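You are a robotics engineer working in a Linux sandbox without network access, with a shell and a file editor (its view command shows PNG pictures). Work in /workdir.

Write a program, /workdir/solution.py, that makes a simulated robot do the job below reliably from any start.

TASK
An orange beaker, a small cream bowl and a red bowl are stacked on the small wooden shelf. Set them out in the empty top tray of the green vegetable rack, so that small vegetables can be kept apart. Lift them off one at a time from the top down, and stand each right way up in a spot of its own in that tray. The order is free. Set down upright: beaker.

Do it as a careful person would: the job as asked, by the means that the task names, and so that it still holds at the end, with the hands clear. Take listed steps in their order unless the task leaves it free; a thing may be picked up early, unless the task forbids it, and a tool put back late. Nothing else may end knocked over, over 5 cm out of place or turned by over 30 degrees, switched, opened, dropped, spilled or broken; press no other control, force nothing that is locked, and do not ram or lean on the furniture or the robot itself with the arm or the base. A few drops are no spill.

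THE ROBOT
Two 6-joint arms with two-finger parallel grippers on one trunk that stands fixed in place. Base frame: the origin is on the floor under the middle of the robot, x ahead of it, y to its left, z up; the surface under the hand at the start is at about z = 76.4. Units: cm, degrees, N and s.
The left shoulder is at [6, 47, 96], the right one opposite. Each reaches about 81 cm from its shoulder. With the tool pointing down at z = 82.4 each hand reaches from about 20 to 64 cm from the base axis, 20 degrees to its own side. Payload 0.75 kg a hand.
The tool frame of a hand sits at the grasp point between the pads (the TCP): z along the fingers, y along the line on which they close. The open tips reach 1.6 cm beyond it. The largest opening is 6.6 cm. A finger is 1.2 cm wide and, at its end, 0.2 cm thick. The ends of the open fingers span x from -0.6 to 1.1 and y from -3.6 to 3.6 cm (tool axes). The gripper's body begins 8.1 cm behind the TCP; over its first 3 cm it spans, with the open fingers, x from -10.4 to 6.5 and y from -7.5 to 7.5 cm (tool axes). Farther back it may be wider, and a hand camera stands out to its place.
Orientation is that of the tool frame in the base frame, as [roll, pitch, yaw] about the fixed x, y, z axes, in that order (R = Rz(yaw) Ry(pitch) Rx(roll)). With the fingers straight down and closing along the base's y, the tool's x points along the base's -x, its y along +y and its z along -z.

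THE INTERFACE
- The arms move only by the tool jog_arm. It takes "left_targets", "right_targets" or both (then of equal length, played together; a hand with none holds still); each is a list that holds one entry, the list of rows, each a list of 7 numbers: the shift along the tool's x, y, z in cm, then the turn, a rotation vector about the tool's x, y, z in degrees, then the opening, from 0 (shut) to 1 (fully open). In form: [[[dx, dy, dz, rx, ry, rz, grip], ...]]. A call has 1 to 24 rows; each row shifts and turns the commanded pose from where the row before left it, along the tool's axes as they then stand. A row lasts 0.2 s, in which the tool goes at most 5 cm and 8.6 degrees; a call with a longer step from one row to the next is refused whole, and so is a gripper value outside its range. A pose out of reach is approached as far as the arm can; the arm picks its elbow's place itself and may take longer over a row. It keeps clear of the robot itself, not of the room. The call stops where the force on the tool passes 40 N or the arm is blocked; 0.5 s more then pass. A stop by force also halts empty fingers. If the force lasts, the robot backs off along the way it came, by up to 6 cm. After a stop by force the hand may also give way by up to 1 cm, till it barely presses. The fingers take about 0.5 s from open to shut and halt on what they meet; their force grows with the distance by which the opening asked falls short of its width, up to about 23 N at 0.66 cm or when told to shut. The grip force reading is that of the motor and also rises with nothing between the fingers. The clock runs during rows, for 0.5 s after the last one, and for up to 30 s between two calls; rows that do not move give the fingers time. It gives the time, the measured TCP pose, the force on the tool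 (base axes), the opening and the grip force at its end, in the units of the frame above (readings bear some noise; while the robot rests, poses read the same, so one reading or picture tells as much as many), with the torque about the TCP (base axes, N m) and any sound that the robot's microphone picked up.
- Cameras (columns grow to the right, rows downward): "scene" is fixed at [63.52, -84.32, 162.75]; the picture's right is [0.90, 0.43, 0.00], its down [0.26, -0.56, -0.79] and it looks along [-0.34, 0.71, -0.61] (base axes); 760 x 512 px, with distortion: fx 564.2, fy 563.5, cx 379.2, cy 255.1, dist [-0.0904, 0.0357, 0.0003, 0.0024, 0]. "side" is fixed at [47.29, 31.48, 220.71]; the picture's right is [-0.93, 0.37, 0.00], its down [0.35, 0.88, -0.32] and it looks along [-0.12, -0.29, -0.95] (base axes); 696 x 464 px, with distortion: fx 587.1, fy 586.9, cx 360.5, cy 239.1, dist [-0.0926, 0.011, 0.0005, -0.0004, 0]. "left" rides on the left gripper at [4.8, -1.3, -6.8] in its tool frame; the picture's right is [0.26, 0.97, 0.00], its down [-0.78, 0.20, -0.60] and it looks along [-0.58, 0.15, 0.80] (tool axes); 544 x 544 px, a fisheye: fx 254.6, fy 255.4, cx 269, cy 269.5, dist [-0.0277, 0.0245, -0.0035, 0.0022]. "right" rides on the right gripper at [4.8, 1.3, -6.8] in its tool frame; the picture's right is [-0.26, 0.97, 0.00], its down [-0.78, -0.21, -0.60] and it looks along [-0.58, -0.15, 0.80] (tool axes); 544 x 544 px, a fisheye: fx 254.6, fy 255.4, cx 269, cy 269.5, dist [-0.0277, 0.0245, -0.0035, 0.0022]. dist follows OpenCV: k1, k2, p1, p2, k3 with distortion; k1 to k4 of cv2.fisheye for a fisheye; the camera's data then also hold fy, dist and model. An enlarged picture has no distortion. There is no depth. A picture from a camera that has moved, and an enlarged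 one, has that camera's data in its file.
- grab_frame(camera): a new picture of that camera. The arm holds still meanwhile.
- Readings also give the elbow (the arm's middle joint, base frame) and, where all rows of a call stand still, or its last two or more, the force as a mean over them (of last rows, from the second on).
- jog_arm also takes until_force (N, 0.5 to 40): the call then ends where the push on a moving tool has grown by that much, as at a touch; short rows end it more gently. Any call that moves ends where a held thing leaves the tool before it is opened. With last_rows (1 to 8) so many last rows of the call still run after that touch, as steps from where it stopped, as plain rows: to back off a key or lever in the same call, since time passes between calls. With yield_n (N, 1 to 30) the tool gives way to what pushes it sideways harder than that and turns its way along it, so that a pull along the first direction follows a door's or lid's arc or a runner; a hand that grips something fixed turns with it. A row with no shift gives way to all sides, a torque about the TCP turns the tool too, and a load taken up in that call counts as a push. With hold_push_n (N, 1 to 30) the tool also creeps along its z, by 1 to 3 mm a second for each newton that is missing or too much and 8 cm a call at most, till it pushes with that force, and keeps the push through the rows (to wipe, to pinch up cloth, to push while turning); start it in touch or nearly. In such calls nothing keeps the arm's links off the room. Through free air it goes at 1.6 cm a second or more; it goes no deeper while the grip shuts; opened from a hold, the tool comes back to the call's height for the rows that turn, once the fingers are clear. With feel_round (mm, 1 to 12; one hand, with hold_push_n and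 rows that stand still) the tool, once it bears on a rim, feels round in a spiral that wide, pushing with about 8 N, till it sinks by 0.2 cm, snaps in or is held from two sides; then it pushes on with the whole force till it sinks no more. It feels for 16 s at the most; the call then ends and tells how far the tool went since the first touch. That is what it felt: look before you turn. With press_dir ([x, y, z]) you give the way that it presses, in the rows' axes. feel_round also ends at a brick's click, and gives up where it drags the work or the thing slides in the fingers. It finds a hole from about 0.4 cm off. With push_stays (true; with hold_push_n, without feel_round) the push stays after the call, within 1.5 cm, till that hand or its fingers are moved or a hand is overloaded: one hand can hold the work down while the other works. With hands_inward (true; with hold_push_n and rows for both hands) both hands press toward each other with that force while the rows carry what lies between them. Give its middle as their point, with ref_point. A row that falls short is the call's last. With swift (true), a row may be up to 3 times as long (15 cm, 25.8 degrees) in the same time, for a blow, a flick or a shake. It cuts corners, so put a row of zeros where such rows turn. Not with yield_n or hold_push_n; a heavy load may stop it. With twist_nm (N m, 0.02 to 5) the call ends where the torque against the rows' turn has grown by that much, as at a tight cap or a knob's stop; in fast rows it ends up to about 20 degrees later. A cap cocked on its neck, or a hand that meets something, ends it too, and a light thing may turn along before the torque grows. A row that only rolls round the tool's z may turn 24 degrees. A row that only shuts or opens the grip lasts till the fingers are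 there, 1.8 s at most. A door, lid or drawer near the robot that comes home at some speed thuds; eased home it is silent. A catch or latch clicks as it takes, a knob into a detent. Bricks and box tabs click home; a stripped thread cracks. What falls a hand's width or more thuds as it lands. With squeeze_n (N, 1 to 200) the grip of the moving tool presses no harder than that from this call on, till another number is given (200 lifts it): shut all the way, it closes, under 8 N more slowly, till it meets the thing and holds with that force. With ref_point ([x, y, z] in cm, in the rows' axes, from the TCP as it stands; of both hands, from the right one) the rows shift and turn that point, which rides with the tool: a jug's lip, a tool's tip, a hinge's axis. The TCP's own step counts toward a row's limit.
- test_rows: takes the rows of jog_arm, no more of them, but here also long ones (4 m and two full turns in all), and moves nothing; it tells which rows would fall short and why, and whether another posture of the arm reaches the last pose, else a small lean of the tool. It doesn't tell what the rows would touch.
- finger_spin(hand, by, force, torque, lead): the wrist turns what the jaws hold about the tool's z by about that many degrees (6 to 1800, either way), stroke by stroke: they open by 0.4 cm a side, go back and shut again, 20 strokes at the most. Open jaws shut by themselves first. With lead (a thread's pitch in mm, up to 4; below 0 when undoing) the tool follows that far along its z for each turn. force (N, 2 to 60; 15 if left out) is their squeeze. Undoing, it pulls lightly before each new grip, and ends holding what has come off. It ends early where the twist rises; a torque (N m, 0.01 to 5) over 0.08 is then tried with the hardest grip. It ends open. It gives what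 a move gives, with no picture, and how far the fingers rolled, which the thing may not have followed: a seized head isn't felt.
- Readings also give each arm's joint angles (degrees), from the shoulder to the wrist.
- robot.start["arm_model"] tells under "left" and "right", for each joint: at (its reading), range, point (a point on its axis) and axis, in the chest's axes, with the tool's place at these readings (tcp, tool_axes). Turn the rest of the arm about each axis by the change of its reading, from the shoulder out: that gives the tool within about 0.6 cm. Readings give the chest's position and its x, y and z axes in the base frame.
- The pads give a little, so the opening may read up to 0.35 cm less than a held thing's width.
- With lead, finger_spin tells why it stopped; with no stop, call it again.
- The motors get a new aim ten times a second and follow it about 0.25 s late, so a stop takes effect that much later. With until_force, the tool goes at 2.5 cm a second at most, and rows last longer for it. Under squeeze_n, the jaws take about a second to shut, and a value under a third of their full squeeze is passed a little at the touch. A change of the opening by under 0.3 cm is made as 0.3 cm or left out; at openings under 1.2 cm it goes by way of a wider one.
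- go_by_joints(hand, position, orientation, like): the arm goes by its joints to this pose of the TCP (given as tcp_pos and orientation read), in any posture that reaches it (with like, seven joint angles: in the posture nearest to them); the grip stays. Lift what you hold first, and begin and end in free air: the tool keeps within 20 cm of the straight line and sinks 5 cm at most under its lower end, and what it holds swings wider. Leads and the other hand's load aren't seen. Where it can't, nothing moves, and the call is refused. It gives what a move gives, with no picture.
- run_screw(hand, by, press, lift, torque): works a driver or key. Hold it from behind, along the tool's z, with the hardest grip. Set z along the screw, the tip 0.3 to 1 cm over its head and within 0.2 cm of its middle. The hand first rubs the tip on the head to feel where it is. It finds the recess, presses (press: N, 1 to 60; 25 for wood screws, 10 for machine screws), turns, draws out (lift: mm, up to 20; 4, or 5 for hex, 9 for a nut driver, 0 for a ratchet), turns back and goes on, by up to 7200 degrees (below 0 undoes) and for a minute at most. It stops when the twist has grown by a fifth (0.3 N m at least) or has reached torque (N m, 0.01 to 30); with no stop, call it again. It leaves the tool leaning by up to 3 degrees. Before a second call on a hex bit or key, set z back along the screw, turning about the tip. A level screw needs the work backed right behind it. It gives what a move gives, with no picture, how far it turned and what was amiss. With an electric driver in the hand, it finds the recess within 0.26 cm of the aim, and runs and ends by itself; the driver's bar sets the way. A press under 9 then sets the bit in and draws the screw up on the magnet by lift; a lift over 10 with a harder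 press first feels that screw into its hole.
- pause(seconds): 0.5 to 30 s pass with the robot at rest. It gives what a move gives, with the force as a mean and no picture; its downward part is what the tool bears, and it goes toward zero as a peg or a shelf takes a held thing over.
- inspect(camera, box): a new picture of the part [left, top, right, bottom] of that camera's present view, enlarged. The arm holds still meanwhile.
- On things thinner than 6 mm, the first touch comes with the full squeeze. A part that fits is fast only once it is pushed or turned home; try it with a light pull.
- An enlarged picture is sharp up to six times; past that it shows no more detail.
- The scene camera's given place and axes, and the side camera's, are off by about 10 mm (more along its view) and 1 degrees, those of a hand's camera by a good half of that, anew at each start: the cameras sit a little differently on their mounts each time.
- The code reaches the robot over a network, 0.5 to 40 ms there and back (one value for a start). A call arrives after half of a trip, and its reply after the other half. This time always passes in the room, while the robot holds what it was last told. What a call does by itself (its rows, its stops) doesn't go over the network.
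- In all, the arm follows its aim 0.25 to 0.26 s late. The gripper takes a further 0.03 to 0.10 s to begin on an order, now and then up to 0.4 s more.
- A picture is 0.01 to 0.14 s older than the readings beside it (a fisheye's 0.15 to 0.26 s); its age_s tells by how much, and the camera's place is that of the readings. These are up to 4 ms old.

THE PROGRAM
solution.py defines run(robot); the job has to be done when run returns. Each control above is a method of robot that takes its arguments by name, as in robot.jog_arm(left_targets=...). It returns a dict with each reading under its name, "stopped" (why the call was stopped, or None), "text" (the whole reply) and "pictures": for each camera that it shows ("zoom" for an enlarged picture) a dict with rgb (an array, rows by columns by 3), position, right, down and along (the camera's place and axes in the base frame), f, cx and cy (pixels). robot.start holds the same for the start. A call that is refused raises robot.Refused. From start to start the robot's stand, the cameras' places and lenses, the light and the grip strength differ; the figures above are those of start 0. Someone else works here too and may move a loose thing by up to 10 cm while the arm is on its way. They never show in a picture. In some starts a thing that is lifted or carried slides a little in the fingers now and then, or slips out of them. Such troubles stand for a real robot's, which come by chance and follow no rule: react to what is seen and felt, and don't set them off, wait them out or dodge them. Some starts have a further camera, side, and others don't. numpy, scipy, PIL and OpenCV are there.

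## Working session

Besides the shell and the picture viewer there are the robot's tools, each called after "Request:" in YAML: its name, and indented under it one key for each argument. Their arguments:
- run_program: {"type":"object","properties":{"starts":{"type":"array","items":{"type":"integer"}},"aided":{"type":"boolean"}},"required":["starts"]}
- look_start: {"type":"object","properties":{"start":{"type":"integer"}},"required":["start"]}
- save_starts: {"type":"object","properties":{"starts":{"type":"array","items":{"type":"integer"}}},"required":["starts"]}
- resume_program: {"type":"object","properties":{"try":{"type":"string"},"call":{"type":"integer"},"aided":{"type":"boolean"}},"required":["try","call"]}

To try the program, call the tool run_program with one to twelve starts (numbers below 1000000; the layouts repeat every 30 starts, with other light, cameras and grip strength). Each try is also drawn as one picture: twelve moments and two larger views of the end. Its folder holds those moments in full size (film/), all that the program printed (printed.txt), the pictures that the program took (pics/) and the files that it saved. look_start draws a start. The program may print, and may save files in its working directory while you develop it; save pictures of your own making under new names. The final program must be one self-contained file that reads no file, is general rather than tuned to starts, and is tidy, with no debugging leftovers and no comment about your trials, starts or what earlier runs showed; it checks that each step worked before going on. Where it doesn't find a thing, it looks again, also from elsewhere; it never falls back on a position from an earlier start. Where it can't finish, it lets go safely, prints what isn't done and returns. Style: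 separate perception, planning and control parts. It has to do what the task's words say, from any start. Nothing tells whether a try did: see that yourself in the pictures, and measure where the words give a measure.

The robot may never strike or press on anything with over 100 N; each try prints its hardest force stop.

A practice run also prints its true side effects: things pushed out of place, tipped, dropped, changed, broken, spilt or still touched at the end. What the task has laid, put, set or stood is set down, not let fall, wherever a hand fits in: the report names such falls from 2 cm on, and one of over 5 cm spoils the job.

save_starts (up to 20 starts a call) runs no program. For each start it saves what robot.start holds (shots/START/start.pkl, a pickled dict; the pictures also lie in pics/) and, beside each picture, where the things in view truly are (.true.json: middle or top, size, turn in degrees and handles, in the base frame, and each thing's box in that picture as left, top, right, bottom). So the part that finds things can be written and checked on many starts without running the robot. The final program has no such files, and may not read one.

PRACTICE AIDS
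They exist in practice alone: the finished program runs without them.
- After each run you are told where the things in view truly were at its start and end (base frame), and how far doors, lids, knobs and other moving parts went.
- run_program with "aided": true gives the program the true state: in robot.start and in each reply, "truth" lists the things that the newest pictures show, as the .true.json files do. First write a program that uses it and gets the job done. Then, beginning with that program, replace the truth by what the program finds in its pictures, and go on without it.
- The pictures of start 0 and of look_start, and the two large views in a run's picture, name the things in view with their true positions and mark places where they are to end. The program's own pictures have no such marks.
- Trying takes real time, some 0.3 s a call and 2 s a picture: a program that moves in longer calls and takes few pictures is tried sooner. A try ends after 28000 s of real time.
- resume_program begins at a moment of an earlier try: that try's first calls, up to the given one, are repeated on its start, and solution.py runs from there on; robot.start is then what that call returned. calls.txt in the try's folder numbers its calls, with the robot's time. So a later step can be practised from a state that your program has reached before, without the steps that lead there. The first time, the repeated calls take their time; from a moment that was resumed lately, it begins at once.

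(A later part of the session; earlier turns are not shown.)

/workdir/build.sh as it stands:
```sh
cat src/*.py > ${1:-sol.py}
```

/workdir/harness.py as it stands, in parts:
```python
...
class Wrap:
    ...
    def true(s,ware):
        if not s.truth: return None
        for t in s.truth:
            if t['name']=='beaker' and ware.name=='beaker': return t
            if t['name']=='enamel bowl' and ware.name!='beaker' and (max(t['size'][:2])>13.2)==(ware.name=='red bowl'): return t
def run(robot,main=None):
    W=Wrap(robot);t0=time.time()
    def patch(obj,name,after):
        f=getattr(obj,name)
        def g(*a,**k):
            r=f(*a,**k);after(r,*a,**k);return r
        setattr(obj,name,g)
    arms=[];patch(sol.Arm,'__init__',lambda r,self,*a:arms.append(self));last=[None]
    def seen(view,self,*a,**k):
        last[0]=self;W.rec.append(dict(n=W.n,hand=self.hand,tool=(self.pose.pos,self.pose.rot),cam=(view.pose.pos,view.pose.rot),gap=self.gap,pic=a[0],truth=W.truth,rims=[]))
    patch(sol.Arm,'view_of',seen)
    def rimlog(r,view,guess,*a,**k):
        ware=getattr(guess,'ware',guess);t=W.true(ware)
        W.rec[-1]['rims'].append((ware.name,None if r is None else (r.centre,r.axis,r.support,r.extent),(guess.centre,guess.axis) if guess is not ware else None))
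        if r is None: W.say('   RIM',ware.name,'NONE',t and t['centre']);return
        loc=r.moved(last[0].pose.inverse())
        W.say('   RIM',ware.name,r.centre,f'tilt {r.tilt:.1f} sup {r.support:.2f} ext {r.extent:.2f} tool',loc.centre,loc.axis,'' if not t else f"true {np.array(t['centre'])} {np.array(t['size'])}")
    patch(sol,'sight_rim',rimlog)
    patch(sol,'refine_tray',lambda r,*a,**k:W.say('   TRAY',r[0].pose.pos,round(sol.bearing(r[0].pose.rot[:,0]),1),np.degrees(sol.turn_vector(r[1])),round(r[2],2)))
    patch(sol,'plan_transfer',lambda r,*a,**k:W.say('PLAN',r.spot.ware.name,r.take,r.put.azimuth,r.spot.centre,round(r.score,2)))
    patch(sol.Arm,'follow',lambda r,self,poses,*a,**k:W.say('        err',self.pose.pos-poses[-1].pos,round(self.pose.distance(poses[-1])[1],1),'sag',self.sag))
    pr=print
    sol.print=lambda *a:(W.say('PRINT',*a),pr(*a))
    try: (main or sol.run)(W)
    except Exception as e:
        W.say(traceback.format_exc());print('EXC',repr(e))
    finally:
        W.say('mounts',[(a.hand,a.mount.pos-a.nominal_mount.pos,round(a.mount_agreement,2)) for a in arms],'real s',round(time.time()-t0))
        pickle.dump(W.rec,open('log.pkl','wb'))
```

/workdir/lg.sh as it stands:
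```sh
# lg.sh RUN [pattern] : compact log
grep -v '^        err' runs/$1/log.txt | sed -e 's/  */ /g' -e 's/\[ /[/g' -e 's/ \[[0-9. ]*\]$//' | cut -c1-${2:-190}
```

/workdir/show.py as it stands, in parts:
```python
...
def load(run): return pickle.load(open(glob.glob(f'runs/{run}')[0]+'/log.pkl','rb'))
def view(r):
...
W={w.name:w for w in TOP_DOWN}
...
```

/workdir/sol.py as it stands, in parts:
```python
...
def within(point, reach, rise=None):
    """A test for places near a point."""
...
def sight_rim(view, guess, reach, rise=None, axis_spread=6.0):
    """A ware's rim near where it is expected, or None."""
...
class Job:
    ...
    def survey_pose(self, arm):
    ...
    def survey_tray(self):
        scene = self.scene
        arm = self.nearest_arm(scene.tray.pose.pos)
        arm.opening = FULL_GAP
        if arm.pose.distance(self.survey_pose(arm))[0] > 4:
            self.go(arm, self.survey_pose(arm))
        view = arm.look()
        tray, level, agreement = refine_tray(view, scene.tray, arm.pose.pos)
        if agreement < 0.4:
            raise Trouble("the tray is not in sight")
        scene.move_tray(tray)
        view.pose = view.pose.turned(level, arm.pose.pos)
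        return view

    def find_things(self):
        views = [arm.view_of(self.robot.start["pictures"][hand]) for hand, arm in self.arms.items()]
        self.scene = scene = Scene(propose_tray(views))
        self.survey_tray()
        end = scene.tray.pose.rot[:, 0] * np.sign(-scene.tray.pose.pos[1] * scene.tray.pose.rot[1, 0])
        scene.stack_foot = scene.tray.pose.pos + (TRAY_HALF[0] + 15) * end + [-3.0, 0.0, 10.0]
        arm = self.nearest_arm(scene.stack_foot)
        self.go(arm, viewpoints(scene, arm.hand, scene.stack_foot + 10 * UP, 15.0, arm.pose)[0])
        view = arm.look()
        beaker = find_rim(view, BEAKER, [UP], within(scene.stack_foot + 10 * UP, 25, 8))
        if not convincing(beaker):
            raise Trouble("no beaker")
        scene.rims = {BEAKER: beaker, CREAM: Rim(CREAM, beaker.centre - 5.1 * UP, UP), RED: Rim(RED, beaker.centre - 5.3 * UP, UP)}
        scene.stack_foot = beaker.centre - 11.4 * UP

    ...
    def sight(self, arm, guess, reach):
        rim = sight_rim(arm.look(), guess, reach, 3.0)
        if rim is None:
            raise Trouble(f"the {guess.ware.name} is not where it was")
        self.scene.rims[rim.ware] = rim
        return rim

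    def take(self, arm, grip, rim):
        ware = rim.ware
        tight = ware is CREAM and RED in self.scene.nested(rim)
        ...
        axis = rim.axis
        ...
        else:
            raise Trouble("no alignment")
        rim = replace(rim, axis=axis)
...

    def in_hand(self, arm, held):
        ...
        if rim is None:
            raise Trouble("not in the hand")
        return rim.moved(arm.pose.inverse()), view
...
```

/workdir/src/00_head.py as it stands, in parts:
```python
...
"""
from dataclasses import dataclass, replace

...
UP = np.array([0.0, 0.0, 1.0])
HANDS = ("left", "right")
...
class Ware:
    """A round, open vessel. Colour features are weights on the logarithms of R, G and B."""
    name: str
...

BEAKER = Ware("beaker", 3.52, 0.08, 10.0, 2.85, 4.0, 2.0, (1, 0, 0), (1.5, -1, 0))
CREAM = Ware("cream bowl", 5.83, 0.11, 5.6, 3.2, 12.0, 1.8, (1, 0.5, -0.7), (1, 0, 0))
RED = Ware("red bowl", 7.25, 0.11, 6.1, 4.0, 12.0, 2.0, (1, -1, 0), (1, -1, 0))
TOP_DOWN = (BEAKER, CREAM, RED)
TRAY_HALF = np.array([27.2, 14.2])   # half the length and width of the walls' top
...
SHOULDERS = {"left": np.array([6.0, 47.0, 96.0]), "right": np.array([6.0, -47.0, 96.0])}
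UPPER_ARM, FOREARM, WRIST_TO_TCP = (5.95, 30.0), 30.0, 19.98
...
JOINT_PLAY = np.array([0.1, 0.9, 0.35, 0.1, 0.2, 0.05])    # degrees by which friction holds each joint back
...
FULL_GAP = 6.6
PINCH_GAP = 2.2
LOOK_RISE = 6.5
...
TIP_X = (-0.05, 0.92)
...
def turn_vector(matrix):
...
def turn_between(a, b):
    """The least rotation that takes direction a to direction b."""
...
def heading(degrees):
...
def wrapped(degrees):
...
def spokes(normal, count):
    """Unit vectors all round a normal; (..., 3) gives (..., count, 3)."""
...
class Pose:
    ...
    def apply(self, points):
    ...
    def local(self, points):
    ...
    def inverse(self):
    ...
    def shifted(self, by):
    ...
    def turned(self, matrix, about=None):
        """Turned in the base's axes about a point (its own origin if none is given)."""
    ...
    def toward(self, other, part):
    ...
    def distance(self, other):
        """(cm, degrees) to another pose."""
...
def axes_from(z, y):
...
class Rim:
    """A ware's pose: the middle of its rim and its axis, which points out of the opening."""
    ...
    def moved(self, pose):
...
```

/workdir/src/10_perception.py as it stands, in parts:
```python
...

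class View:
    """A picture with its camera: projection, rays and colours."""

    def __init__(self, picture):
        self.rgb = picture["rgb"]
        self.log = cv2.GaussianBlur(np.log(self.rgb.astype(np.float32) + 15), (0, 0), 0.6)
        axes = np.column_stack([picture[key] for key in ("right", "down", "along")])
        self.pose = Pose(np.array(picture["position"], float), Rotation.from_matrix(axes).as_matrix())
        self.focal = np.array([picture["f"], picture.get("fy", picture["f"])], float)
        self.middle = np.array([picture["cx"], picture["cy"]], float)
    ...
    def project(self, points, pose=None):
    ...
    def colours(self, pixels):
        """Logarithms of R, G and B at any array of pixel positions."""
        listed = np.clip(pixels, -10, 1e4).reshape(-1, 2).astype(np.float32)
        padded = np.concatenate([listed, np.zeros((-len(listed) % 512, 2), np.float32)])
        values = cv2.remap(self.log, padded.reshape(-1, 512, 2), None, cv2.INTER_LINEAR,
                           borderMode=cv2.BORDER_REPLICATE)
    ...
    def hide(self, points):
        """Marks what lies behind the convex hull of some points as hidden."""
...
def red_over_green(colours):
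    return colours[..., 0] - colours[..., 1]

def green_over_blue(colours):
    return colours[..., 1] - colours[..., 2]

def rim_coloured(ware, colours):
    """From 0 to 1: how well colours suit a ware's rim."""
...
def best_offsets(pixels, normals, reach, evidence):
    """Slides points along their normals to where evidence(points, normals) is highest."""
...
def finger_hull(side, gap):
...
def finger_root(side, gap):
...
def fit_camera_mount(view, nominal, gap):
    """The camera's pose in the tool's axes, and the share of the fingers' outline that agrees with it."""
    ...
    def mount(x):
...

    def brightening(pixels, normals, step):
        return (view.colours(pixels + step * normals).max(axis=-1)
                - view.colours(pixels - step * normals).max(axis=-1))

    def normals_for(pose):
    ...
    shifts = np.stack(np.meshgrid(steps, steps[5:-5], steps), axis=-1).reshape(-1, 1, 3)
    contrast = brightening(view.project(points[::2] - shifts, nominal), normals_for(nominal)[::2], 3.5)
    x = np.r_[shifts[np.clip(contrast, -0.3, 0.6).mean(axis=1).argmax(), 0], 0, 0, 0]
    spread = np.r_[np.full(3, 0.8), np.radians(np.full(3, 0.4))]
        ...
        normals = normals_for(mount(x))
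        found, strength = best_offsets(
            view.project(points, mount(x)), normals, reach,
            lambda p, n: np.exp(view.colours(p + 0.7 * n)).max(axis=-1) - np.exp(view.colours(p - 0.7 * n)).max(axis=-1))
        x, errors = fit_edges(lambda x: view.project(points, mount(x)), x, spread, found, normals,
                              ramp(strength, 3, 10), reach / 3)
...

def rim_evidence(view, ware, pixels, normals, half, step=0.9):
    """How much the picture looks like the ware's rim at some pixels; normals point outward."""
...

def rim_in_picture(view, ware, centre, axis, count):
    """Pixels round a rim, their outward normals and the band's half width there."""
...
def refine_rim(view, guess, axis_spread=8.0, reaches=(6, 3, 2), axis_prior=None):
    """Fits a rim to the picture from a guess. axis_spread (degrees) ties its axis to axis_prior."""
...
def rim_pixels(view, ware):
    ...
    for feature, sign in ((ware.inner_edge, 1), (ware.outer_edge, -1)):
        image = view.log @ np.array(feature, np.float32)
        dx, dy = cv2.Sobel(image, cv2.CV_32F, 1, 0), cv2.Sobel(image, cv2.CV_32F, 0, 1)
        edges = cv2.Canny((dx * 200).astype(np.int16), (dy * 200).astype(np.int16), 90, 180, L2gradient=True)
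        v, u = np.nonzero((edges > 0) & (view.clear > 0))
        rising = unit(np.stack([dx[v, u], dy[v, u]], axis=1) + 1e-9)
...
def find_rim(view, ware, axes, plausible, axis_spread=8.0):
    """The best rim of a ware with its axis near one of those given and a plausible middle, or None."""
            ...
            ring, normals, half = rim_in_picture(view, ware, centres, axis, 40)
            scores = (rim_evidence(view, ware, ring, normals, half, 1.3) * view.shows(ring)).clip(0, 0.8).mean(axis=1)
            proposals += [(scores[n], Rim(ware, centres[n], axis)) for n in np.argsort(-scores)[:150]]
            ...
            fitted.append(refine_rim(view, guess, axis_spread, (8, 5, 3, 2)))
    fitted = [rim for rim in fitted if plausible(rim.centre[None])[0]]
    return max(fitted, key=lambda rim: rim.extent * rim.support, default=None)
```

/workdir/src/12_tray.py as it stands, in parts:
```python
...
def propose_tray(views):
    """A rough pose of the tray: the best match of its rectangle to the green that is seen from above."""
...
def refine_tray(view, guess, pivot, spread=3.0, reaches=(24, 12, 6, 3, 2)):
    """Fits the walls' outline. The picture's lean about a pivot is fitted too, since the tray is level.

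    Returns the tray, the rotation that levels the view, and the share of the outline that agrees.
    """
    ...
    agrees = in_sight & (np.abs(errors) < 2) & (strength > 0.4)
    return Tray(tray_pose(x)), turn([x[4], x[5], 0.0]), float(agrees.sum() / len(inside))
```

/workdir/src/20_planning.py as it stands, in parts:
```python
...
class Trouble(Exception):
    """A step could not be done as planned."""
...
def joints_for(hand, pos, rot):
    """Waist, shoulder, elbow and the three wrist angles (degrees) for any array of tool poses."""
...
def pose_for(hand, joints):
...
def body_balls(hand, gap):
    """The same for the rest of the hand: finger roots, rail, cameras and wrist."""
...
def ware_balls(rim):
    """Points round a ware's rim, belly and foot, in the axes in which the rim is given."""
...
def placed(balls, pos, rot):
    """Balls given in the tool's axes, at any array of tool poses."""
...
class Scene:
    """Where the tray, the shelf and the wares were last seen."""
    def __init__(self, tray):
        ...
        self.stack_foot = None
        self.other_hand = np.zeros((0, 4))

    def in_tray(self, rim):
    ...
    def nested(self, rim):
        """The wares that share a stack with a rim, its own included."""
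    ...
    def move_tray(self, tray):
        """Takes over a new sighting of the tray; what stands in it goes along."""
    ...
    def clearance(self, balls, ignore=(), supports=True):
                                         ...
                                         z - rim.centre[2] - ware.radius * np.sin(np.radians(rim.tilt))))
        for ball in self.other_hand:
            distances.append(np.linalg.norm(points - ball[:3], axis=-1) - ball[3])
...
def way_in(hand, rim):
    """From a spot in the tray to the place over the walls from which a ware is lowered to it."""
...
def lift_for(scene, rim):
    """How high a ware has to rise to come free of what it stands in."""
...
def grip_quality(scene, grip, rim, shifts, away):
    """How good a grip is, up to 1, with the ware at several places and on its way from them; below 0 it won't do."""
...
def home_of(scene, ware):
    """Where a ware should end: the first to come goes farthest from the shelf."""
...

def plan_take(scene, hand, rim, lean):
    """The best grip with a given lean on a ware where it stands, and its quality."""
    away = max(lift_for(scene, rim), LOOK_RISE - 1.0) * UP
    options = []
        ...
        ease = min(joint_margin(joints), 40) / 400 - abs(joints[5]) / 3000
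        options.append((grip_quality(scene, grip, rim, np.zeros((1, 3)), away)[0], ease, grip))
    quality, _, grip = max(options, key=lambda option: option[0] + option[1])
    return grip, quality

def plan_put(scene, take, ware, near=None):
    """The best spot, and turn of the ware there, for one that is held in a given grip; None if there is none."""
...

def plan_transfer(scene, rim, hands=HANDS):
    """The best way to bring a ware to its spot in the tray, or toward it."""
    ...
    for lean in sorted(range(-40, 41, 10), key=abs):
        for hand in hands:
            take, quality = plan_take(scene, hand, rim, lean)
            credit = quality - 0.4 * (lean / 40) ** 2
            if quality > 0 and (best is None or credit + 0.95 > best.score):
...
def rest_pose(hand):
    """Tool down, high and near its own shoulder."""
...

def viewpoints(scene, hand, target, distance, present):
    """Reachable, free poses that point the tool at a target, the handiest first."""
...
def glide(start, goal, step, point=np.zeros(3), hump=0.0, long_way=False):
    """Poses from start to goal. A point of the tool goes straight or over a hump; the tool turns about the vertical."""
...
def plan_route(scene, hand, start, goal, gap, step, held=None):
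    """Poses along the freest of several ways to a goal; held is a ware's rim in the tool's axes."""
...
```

View /workdir/v/a.png

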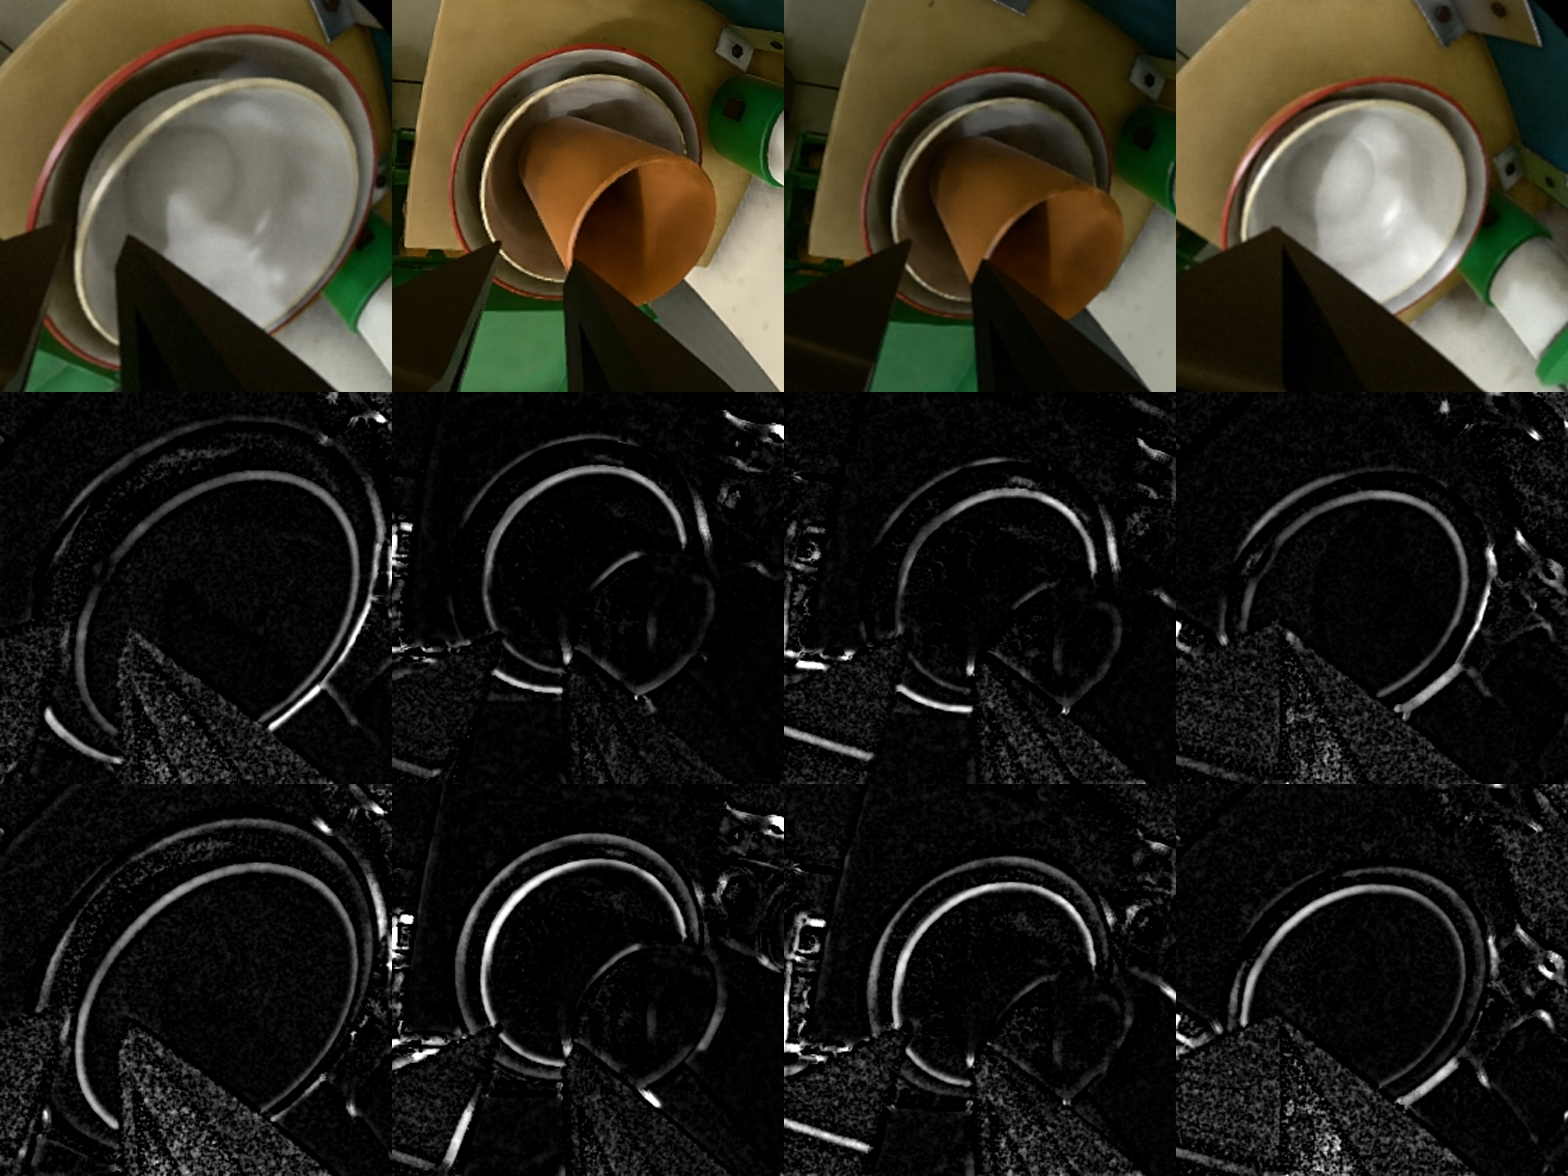

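```bash
cd /workdir && python3 - <<'E'
p='/workdir/src/10_perception.py';s=open(p).read()
s=s.replace('''        self.log = cv2.GaussianBlur(np.log(self.rgb.astype(np.float32) + 15), (0, 0), 0.6)''','''        self.smooth = cv2.GaussianBlur(self.rgb.astype(np.float32) + 15, (0, 0), 0.6)''')
s=s.replace('"""Logarithms of R, G and B at any array of pixel positions."""','"""R, G and B at any array of pixel positions."""').replace("cv2.remap(self.log,","cv2.remap(self.smooth,")
s=s.replace("return colours[..., 0] - colours[..., 1]","return np.log(colours[..., 0] / colours[..., 1])").replace("return colours[..., 1] - colours[..., 2]","return np.log(colours[..., 1] / colours[..., 2])")
s=s.replace('''    def brightening(pixels, normals, step):
        return (view.colours(pixels + step * normals).max(axis=-1)
                - view.colours(pixels - step * normals).max(axis=-1))
''','''    def light(pixels):
        return view.colours(pixels).max(axis=-1)
''').replace('''    contrast = brightening(view.project(points[::2] - shifts, nominal), normals_for(nominal)[::2], 3.5)
''','''    pixels, normals = view.project(points[::2] - shifts, nominal), normals_for(nominal)[::2]
    contrast = np.log(light(pixels + 3.5 * normals) / light(pixels - 3.5 * normals))
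''').replace('''        found, strength = best_offsets(
            view.project(points, mount(x)), normals, reach,
            lambda p, n: np.exp(view.colours(p + 0.7 * n)).max(axis=-1) - np.exp(view.colours(p - 0.7 * n)).max(axis=-1))
''','''        found, strength = best_offsets(view.project(points, mount(x)), normals, reach,
                                       lambda p, n: light(p + 0.7 * n) - light(p - 0.7 * n))
''')
i=s.index('def rim_evidence');j=s.index('def rim_in_picture')
s=s[:i]+'''def rim_evidence(view, ware, pixels, normals, half, slack=0.0):
    """How much the picture looks like the ware's rim at some pixels; normals point outward."""
    band, step = view.colours(pixels), 0.75 + 0.2 * half + slack

    def rise(side, feature):
        change = view.colours(pixels + side * (half - step) * normals) - view.colours(pixels + side * (half + step) * normals)
        return np.tanh(change @ np.array(feature, np.float32) / band.max(axis=-1))

    return rim_coloured(ware, band) * (rise(-1, ware.inner_edge) + rise(1, ware.outer_edge))


'''+s[j:]
s=s.replace("ring, normals, half, 1.3)","ring, normals, half, 0.4)")
s=s.replace('''        image = view.log @ np.array(feature, np.float32)
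        dx, dy = cv2.Sobel(image, cv2.CV_32F, 1, 0), cv2.Sobel(image, cv2.CV_32F, 0, 1)
        edges = cv2.Canny((dx * 200).astype(np.int16), (dy * 200).astype(np.int16), 90, 180, L2gradient=True)
''','''        image = view.smooth @ np.array(feature, np.float32)
        dx, dy = (100 * cv2.Sobel(image, cv2.CV_32F, *order) / view.smooth.max(axis=-1) for order in ((1, 0), (0, 1)))
        edges = cv2.Canny(dx.astype(np.int16), dy.astype(np.int16), 60, 130, L2gradient=True)
''')
open(p,'w').write(s)
p='/workdir/src/00_head.py';s=open(p).read()
s=s.replace("Colour features are weights on the logarithms of R, G and B.","Colour features are weights on R, G and B.")
s=s.replace("(1, 0, 0), (1.5, -1, 0))","(2.2, 0, 0), (3.0, -1.6, -0.7))").replace("(1, 0.5, -0.7), (1, 0, 0))","(3.3, 3.0, -5.3), (2.4, 0.6, -1.6))").replace("(1, -1, 0), (1, -1, 0))","(2.5, -2.5, 0), (2.5, -2.5, 0))")
open(p,'w').write(s)
E
sh build.sh; cat > reg.py <<'E'
"""reg.py RUNGLOB [ware] : rerun rim sighting on logged pictures, both from the logged guess and from scratch"""
from show import *
import time,os
np.set_printoptions(precision=2,suppress=True,linewidth=200)
def truth(r,w):
    for t in r['truth'] or []:
        if (t['name']=='beaker' and w is BEAKER) or (t['name']=='enamel bowl' and w is not BEAKER and (max(t['size'][:2])>13.4)==(w is RED)):
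            return np.array(t['centre'])+[0,0,w.height/2],t['tilt']
def fmt(r,t): return 'None' if r is None else f"{r.centre-t[0] if t else r.centre} tilt {r.tilt:4.1f} s {r.support:.2f} e {r.extent:.2f}"
if __name__=='__main__':
  for d in sorted(glob.glob('runs/'+sys.argv[1])):
    if not os.path.exists(d+'/log.pkl'): continue
    for r in pickle.load(open(d+'/log.pkl','rb')):
        for name,f,g in r['rims']:
            if len(sys.argv)>2 and not name.startswith(sys.argv[2]): continue
            w=W[name];v=view(r);t=truth(r,w);G=Rim(w,*g)
            a=sight_rim(v,G,14,4);b=find_rim(v,w,[UP],within(G.centre,14,9))
            print(d[5:],r['n'],name[:3],fmt(a,t),'|',fmt(b,t))
E
python3 reg.py 009_start4; cat t10.py
```

```text
009_start4 7 bea [-0.43  0.38 -0.05] tilt  2.8 s 0.84 e 0.77 | [-0.44  0.38 -0.04] tilt  2.9 s 0.84 e 0.77
009_start4 9 bea [-0.37  0.38  0.05] tilt  3.4 s 0.90 e 0.70 | [-0.37  0.38  0.04] tilt  3.3 s 0.89 e 0.69
009_start4 12 bea [-0.33  0.43 -0.  ] tilt  3.2 s 0.92 e 0.60 | [-0.33  0.43 -0.  ] tilt  3.1 s 0.90 e 0.58
009_start4 14 bea [-0.17  0.52 -0.08] tilt  2.1 s 0.90 e 0.38 | [-3.76  0.45  0.32] tilt  6.8 s 0.57 e 0.37
009_start4 16 bea [-0.33  0.41  0.19] tilt  4.8 s 0.94 e 0.38 | [-3.91  0.25 -2.63] tilt  1.0 s 0.39 e 0.33
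009_start4 18 bea [-0.62  0.22  0.13] tilt  2.4 s 0.92 e 0.38 | [-0.58  0.25  0.08] tilt  2.7 s 0.88 e 0.36
009_start4 20 bea [-0.29  0.23  0.12] tilt  2.4 s 0.92 e 0.38 | [-0.28  0.23  0.11] tilt  2.5 s 0.92 e 0.38
009_start4 24 bea [-0.22  0.27  0.25] tilt  2.8 s 0.90 e 0.37 | [-0.11  0.34  0.11] tilt  2.5 s 0.92 e 0.38
009_start4 26 bea [-0.06  0.67 -0.01] tilt  1.9 s 0.84 e 0.62 | [-0.06  0.67 -0.01] tilt  1.9 s 0.83 e 0.61
009_start4 28 bea [-0.13  0.67  0.07] tilt  3.0 s 0.95 e 0.78 | [-0.13  0.67  0.06] tilt  2.9 s 0.95 e 0.78
009_start4 31 bea [0.31 1.09 0.07] tilt  4.0 s 1.00 e 0.75 | [0.31 1.09 0.06] tilt  4.1 s 1.00 e 0.75
009_start4 37 bea [-0.05  1.16  0.16] tilt  4.1 s 0.98 e 0.72 | [-0.05  1.16  0.16] tilt  4.1 s 0.98 e 0.72
009_start4 41 bea [-0.09  1.2   0.2 ] tilt  3.9 s 0.94 e 0.67 | [-0.09  1.2   0.2 ] tilt  3.9 s 0.94 e 0.67
009_start4 44 bea [-0.42  1.08  0.09] tilt  4.5 s 0.89 e 0.53 | [-0.42  1.08  0.09] tilt  4.5 s 0.90 e 0.54
009_start4 46 bea [-0.42  1.07  0.12] tilt  4.1 s 0.98 e 0.45 | [-0.42  1.06  0.12] tilt  4.0 s 0.98 e 0.45
009_start4 48 bea [-0.31  1.12  0.15] tilt  1.5 s 0.80 e 0.38 | [-0.31  1.11  0.19] tilt  0.8 s 0.77 e 0.36
009_start4 50 bea [ 0.   -0.47  0.38] tilt  0.9 s 0.86 e 0.40 | [ 0.01 -0.47  0.37] tilt  0.9 s 0.86 e 0.40
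009_start4 52 bea [ 0.04 -0.47  0.29] tilt  0.6 s 0.86 e 0.40 | [ 0.04 -0.47  0.29] tilt  0.5 s 0.88 e 0.41
009_start4 58 bea [-0.07 -0.42  0.31] tilt  1.9 s 0.91 e 0.42 | [-0.07 -0.42  0.32] tilt  1.9 s 0.91 e 0.42
009_start4 60 bea [-0.24  0.06  0.27] tilt  5.7 s 0.85 e 0.39 | [-0.24  0.04  0.25] tilt  5.0 s 0.85 e 0.39
009_start4 62 bea [ 0.21 -0.04  0.52] tilt  5.0 s 0.97 e 0.70 | [ 0.21 -0.04  0.52] tilt  5.0 s 0.95 e 0.69
009_start4 66 cre [-0.39  0.58 -0.3 ] tilt  2.0 s 1.00 e 0.80 | [-0.39  0.58 -0.3 ] tilt  2.0 s 1.00 e 0.80
009_start4 69 cre [-0.33  0.63 -0.26] tilt  1.9 s 1.00 e 0.77 | [-0.33  0.63 -0.26] tilt  1.9 s 1.00 e 0.77
009_start4 71 cre [-0.4   0.68 -0.31] tilt  2.1 s 1.00 e 0.74 | [-0.4   0.68 -0.31] tilt  2.0 s 1.00 e 0.74
009_start4 74 cre [-0.86  0.56 -0.38] tilt 10.9 s 0.99 e 0.62 | [-0.86  0.56 -0.38] tilt 10.8 s 0.99 e 0.62
009_start4 76 cre [-0.62  0.64 -0.42] tilt 10.3 s 1.00 e 0.46 | [-0.66  0.62 -0.37] tilt 10.0 s 1.00 e 0.46
009_start4 78 cre None | [-0.45  0.61 -0.36] tilt  1.8 s 1.00 e 0.68
import pickle,time,numpy as np
from sol import *
from mont import mont
np.set_printoptions(precision=2,suppress=True,linewidth=160)
def pose(r,h): return Pose(np.array(r[h+'_tcp_pos']),Rotation.from_euler('xyz',r[h+'_orientation'],degrees=True).as_matrix())
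Q=[];R=[]
for s in range(40):
    st=pickle.load(open(f'shots/{s}/start.pkl','rb'))
    for h in HANDS:
        v=View(st['pictures'][h]);T=pose(st,h);nom=T.inverse()@v.pose
        t=time.time();m,q=fit_camera_mount(v,nom,st[h+'_finger_gap']);Q.append(q)
        if q<.8: print(s,h,q,m.pos-nom.pos,time.time()-t)
        if h=='left':
            v.pose=T@m
            for sd in(-1,1): v.hide(T.apply(finger_hull(sd,6.6)));v.hide(T.apply(finger_root(sd,6.6)))
            import json
            y0=[t for t in json.load(open(f'shots/{s}/pics/000_left.true.json'))['things'] if t['name']=='beaker'][0]['centre'][1]
            line=f'{s}'
            for w,z in zip(TOP_DOWN,(97.9,92.8,92.6)):
                t=time.time()
                r=find_rim(v,w,[UP],lambda c:(abs(c[:,2]-z)<6)&(abs(c[:,0]-40)<22)&(abs(c[:,1])<60))
                line+=' | None' if r is None else f' | {r.centre-[39,y0,z]} {r.tilt:.0f} s{r.support:.2f} e{r.extent:.2f}'
            print(line,'%.2f'%(time.time()-t))
```

```bash
cd /workdir && cat > src/30_control.py <<'E'

# ======================================================================================
# Control
# ======================================================================================

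class Arm:
    """One arm with its gripper and camera.

    Friction holds each joint back, so the aim leads the wanted pose by an amount that is
    learnt for each joint and for each way that it turns.
    """

    def __init__(self, robot, hand):
        self.robot, self.hand = robot, hand
        self._read(robot.start)
        self.aim, self.opening = self.pose, FULL_GAP
        self.lead = np.array([-JOINT_PLAY, JOINT_PLAY])
        self.rising = np.zeros(6, bool)
        self.nominal_mount = self.pose.inverse() @ camera_pose(robot.start["pictures"][hand])
        self.mount, self.mount_agreement = self.nominal_mount, 0.0

    def _read(self, reply):
        self.pose = Pose(np.array(reply[f"{self.hand}_tcp_pos"], float),
                         Rotation.from_euler("xyz", reply[f"{self.hand}_orientation"], degrees=True).as_matrix())
        self.gap = reply[f"{self.hand}_finger_gap"]

    def _joints(self, pose):
        return joints_for(self.hand, pose.pos, pose.rot)

    def _present_lead(self):
        return np.where(self.rising, self.lead[1], self.lead[0])

    def _send(self, aims):
        """Plays aims as rows, one every 0.2 s."""
        steps = [self.aim]
        for aim in aims:
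            length, angle = steps[-1].distance(aim)
            count = int(max(length / 4.8, angle / 8.4)) + 1
            steps += [steps[-1].toward(aim, (n + 1) / count) for n in range(count)]
        changes = [before.inverse() @ after for before, after in zip(steps, steps[1:])]
        rows = np.array([[*c.pos, *np.degrees(turn_vector(c.rot)), self.opening / FULL_GAP] for c in changes]).tolist()
        for first in range(0, len(rows), 24):
            reply = self.robot.jog_arm(**{f"{self.hand}_targets": [rows[first:first + 24]]})
            self._read(reply)
            if reply["stopped"]:
                self.aim, self.lead = self.pose, np.array([-JOINT_PLAY, JOINT_PLAY])
                raise Trouble(reply["stopped"])
            self.aim = steps[min(first + 24, len(rows))]

    def follow(self, poses, free=True):
        """Goes through poses. A move that ends in free air shows how much lead the joints need."""
        start = reached = self._joints(self.pose)
        aims = []
        for pose in poses:
            joints = self._joints(pose)
            moving = np.abs(joints - reached) > 0.12
            self.rising = np.where(moving, joints > reached, self.rising)
            reached = np.where(moving, joints, reached)
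            aims.append(pose_for(self.hand, joints + self._present_lead()))
        self._send(aims + aims[-1:])
        if free:
            now = self._joints(self.pose)
            change = np.clip(self._joints(self.aim) - now - self._present_lead(), -2.0, 2.0)
            new_posture = np.abs(now - start).max() > 6
            self.lead += change * (np.array([~self.rising, self.rising]) | new_posture)
            self.lead = np.sort(self.lead, axis=0)

    def move(self, goal, step=1.0, free=True):
        self.follow(glide(self.pose, goal, step), free)

    def shift(self, by, step=1.0):
        self.move(self.pose.shifted(by), step)

    def settle(self, point):
        """Brings the TCP onto a point close by; small errors sideways are left to the wrist, which has the least play."""
        for _ in range(4):
            error = np.abs(self.pose.local(point))
            if np.all(error < [0.25, 0.08, 0.35]):
                return
            if np.all(error < [0.6, 0.6, 0.35]):
                wrist = self.pose.apply(-WRIST_TO_TCP * UP)
                self.follow([self.pose.turned(turn_between(self.pose.pos - wrist, point - wrist), wrist)])
            else:
                self.move(Pose(point, self.pose.rot))

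    def set_gap(self, gap):
        self.opening = gap
        self._send([self.aim] * 3)

    def look(self):
        picture = self.robot.grab_frame(camera=self.hand)["pictures"][self.hand]
        self.pose = camera_pose(picture) @ self.nominal_mount.inverse()
        return self.view_of(picture)

    def view_of(self, picture):
        """A picture from the present pose, with the camera's true place and the fingers marked as hiding."""
        view = View(picture)
        if self.gap > FULL_GAP - 0.2 and self.mount_agreement < 0.85:
            mount, agreement = fit_camera_mount(view, self.nominal_mount, self.gap)
            if agreement > self.mount_agreement:
                self.mount, self.mount_agreement = mount, agreement
        view.pose = self.pose @ self.mount
        for side in (-1, 1):
            view.hide(self.pose.apply(finger_hull(side, self.gap)))
            view.hide(self.pose.apply(finger_root(side, self.gap)))
        return view
E
python3 - <<'E'
p='/workdir/src/10_perception.py';s=open(p).read()
s=s.replace('''class View:
''','''def camera_pose(picture):
    axes = np.column_stack([picture[key] for key in ("right", "down", "along")])
    return Pose(np.array(picture["position"], float), Rotation.from_matrix(axes).as_matrix())


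class View:
''').replace('''        axes = np.column_stack([picture[key] for key in ("right", "down", "along")])
        self.pose = Pose(np.array(picture["position"], float), Rotation.from_matrix(axes).as_matrix())
''','''        self.pose = camera_pose(picture)
''')
s+='''

def within(point, reach, rise):
    """A test for places no farther than reach from a point sideways, nor than rise in height."""
    return lambda places: (np.linalg.norm((places - point)[..., :2], axis=-1) < reach) & (np.abs((places - point)[..., 2]) < rise)


def convincing(rim):
    return rim is not None and rim.support > 0.65 and rim.extent > 0.3


def sight_rim(view, guess, plausible, axis_spread=6.0):
    """A ware's rim at a plausible place, first looked for where it is expected; None if there is none."""
    rims = [refine_rim(view, guess, axis_spread, (10, 6, 3, 2))]
    if rims[0].support < 0.85 or not convincing(rims[0]) or not plausible(rims[0].centre):
        rims.append(find_rim(view, guess.ware, [guess.axis], plausible, axis_spread))
    rims = [rim for rim in rims if convincing(rim) and plausible(rim.centre)]
    return max(rims, key=lambda rim: rim.support ** 2 * rim.extent, default=None)


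def pinch_point(held):
    """Where a rim, given in the tool's axes, passes between the fingers."""
    ring = held.centre + held.ware.radius * spokes(held.axis, 180)
    return ring[np.argmin(np.hypot(ring[:, 0] - np.mean(TIP_X), ring[:, 1]) + 0.1 * np.abs(ring[:, 2]))]
'''
s=s.replace("plausible(rim.centre[None])[0]","plausible(rim.centre)")
open(p,'w').write(s)
p='/workdir/src/12_tray.py';s=open(p).read()
s=s.replace("the share of the outline that agrees","the length of outline that agrees").replace("float(agrees.sum() / len(inside))","0.8 * float(agrees.sum())")
open(p,'w').write(s)
p='/workdir/src/20_planning.py';s=open(p).read()
s=s.replace('''def plan_take(scene, hand, rim, lean):
    """The best grip with a given lean on a ware where it stands, and its quality."""
    away = max(lift_for(scene, rim), LOOK_RISE - 1.0) * UP''','''def plan_take(scene, hand, rim, lean, failed):
    """The best grip with a given lean on a ware where it stands, and its quality; grips that failed count less."""
    away = max(lift_for(scene, rim), LOOK_RISE) * UP''')
s=s.replace('''        options.append((grip_quality(scene, grip, rim, np.zeros((1, 3)), away)[0], ease, grip))
''','''        doubt = 0.6 ** sum(other.hand == hand and abs(wrapped(other.azimuth - azimuth)) < 25 for other in failed)
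        options.append((doubt * grip_quality(scene, grip, rim, np.zeros((1, 3)), away)[0], ease, grip))
''')
s=s.replace("def plan_transfer(scene, rim, hands=HANDS):","def plan_transfer(scene, rim, failed):").replace("for hand in hands:","for hand in HANDS:").replace("plan_take(scene, hand, rim, lean)\n","plan_take(scene, hand, rim, lean, failed)\n")
s=s.replace("def plan_put(scene, take, ware, near=None):","def plan_put(scene, take, ware):")
s=s.replace("credit = quality - 0.4 * (lean / 40) ** 2","credit = quality - 2.8 / rim.ware.radius * (lean / 40) ** 2")
s=s.replace('''def viewpoints(''','''def survey_pose(tray):
    """From where a hand's camera sees the whole tray past the open fingers."""
    return Pose(tray.pose.pos + [-1.0, 0.0, 33.0], axes_from([0.12, 0.0, -1.0], heading(90)))


def viewpoints(''')
open(p,'w').write(s)
E
cat > src/40_job.py <<'E'

# ======================================================================================
# The job
# ======================================================================================

class Job:
    def __init__(self, robot):
        self.robot = robot
        self.arms = {hand: Arm(robot, hand) for hand in HANDS}
        self.scene = None
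        self.failed = {ware: [] for ware in TOP_DOWN}

    def other(self, arm):
        return next(other for other in self.arms.values() if other is not arm)

    def nearest_arm(self, point):
        return self.arms[min(HANDS, key=lambda hand: np.linalg.norm(SHOULDERS[hand] - point))]

    @property
    def keeper(self):
        """The arm that watches the tray."""
        return self.nearest_arm(self.scene.tray.pose.pos)

    def go(self, arm, goal, gap, held=None):
        other = self.other(arm)
        beside = placed(body_balls(other.hand, other.gap), other.pose.pos, other.pose.rot)
        route = plan_route(self.scene.with_balls(beside), arm.hand, arm.pose, goal, max(arm.gap, gap), 2.0 if held else 3.0, held)
        arm.opening = gap
        arm.follow(route)

    def park(self, arm):
        goal = survey_pose(self.scene.tray) if arm is self.keeper else rest_pose(arm.hand)
        if arm.pose.distance(goal)[0] > 3 or arm.opening < FULL_GAP:
            self.go(arm, goal, FULL_GAP)

    # ---- Looking round

    def survey_tray(self):
        """Sees the tray and what stands in it afresh. Returns the wares that are not to be seen there."""
        scene, arm = self.scene, self.keeper
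        self.park(arm)
        view = arm.look()
        tray, level, length = refine_tray(view, scene.tray, arm.pose.pos)
        if length < 60:
            raise Trouble("the tray is not in sight")
        scene.move_tray(tray)
        view.pose = view.pose.turned(level, arm.pose.pos)
        missing = []
        for ware, rim in list(scene.rims.items()):
            if scene.in_tray(rim):
                seen = sight_rim(view, replace(rim, axis=UP), within(rim.centre, 14, 3))
                if seen:
                    scene.rims[ware] = seen
                else:
                    missing.append(ware)
        return missing

    def find_things(self):
        views = [arm.view_of(self.robot.start["pictures"][hand]) for hand, arm in self.arms.items()]
        self.scene = scene = Scene(propose_tray(views))
        self.survey_tray()
        end = scene.tray.pose.rot[:, 0] * np.sign(-scene.tray.pose.pos[1] * scene.tray.pose.rot[1, 0])
        scene.stack_foot = scene.tray.pose.pos + (TRAY_HALF[0] + 15) * end + [-3.0, 0.0, 10.0]
        arm = self.nearest_arm(scene.stack_foot)
        self.go(arm, viewpoints(scene, arm.hand, scene.stack_foot + 10 * UP, 15.0, arm.pose)[0], FULL_GAP)
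        view = arm.look()
        beaker = sight_rim(view, Rim(BEAKER, scene.stack_foot + 10 * UP, UP), within(scene.stack_foot + 10 * UP, 25, 8))
        if not beaker:
            raise Trouble("no beaker")
        scene.rims = {BEAKER: beaker, CREAM: Rim(CREAM, beaker.centre - 5.3 * UP, UP), RED: Rim(RED, beaker.centre - 5.5 * UP, UP)}
        scene.stack_foot = beaker.centre - 11.4 * UP

    # ---- Taking and putting

    def sight(self, arm, guess, reach):
        rim = sight_rim(arm.look(), guess, within(guess.centre, reach, 3.0))
        if rim is None:
            raise Trouble(f"the {guess.ware.name} is not where it was")
        for ware in self.scene.nested(guess):
            self.scene.rims[ware] = replace(self.scene.rims[ware], centre=self.scene.rims[ware].centre + rim.centre - guess.centre)
        self.scene.rims[rim.ware] = rim
        return rim

    def take(self, arm, grip, rim):
        ware = rim.ware
        tight = ware is CREAM and RED in self.scene.nested(rim)
        gap, inward = (1.35, 0.2) if tight else (PINCH_GAP, 0.0)
        self.go(arm, grip.pose(replace(rim, axis=UP)).shifted(LOOK_RISE * UP), gap)
        rim = self.sight(arm, rim, 14.0)
        arm.move(grip.pose(rim, ware.bite + 1.3, inward))
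        for _ in range(5):
            rim = self.sight(arm, rim, 14.0)
            hover = grip.pose(rim, ware.bite + 1.3, inward).pos
            near = np.linalg.norm(hover - arm.pose.pos) < 0.7
            arm.settle(hover)
            if near:
                break
        else:
            raise Trouble("no alignment")
        entry = grip.pose(rim, ware.bite - 0.5, inward).pos
        arm.move(Pose(entry, arm.pose.rot), 0.5)
        arm.settle(entry)
        arm.move(Pose(grip.pose(rim, 0.0, inward).pos, arm.pose.rot), 0.5, free=False)
        rim = self.sight(arm, rim, 2.0)
        arm.set_gap(0.0)
        rim = self.sight(arm, rim, 2.0)
        held = rim.moved(arm.pose.inverse())
        arm.shift(lift_for(self.scene, rim) * UP, 0.7)
        return self.in_hand(arm, held)[0]

    def in_hand(self, arm, held):
        view = arm.look()
        guess = held.moved(arm.pose)
        rim = sight_rim(view, guess, within(guess.centre, 4.0, 4.0), 12.0)
        if rim is None:
            raise Trouble("not in the hand")
        return rim.moved(arm.pose.inverse()), view

    def put(self, arm, plan, held):
        scene, spot, ware = self.scene, plan.spot, held.ware
        up = UP

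        def tool_at(spot):
            nominal = plan.put.pose(spot)
            rot = turn_between(nominal.rot @ held.axis, up) @ nominal.rot
            return Pose(spot.centre - rot @ held.centre, rot)

        inside = scene.in_tray(scene.rims[ware])
        self.go(arm, tool_at(spot).shifted(2.5 * UP if inside else way_in(arm.hand, spot)), 0.0, held)
        held, view = self.in_hand(arm, held)
        view.hide(ware_balls(held.moved(arm.pose))[:, :3])
        tray, level, length = refine_tray(view, scene.tray, arm.pose.pos, 1.0)
        if length > 20:
            spot = spot.moved(tray.pose @ scene.tray.pose.inverse())
            scene.move_tray(tray)
        arm.move(tool_at(spot).shifted(1.5 * UP), 0.8)
        held, view = self.in_hand(arm, held)
        for n in range(1, 10):
            goal = tool_at(spot).shifted((1.3 - 0.35 * n) * UP)
            arm.follow([goal], False)
            if arm.pose.pos[2] - goal.pos[2] > 0.5:
                break
        held, view = self.in_hand(arm, held)
        arm.set_gap(PINCH_GAP)
        scene.rims[ware] = held.moved(arm.pose)
        rim = self.sight(arm, scene.rims[ware], 3.0)
        arm.move(Pose(plan.put.pose(rim, ware.bite + 2.5).pos, arm.pose.rot), 0.7)
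        self.sight(arm, rim, 3.0)

    def transfer(self, ware):
        plan = plan_transfer(self.scene, replace(self.scene.rims[ware], axis=UP), self.failed[ware])
        arm = self.arms[plan.take.hand]
        self.park(self.other(arm))
        if arm is not self.keeper:
            self.survey_tray()
        self.put(arm, plan, self.take(arm, plan.take, self.scene.rims[ware]))

    def run(self):
        self.find_things()
        for ware in TOP_DOWN:
            self.transfer(ware)
            if ware is not RED and np.linalg.norm(self.scene.rims[ware].centre - home_of(self.scene, ware)) > 6:
                self.transfer(ware)
        self.park(self.other(self.keeper))
        print(self.survey_tray())


def run(robot):
    Job(robot).run()
E
python3 - <<'E'
p='/workdir/src/20_planning.py';s=open(p).read()
s=s.replace("        self.other_hand = np.zeros((0, 4))\n","""        self.balls = np.zeros((0, 4))

    def with_balls(self, balls):
        \"\"\"The same scene with further things in the way.\"\"\"
        scene = copy(self)
        scene.balls = balls
        return scene
""").replace("for ball in self.other_hand","for ball in self.balls")
open(p,'w').write(s)
p='/workdir/src/00_head.py';s=open(p).read()
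s=s.replace("from dataclasses","from copy import copy\nfrom dataclasses")
open(p,'w').write(s)
p='/workdir/harness.py';s=open(p).read()
s=s.replace("'sag',self.sag","'lead',self.lead[:,1:3].T.ravel(),'elbow',round(self._joints(self.pose)[2])")
s=s.replace("""f"true {np.array(t['centre'])} {np.array(t['size'])}\"""","""f"true {np.array(t['centre'])} tilt {t['tilt']}\"""")
s=s.replace("(max(t['size'][:2])>13.2)","(max(t['size'][:2])>13.4)")
s=s.replace("tool',loc.centre,loc.axis,","pinch',sol.pinch_point(loc),loc.axis,")
open(p,'w').write(s)
E
sed -i "s/ -e 's\/ \\\\\[\[0-9. \]\*\\\\\]\$\/\/'//" lg.sh; sed -i 's/sight_rim(v,G,14,4)/sight_rim(v,G,within(G.centre,14,4))/' reg.py; sh build.sh; python3 -c "import sol"
```

```text
(no output)
```

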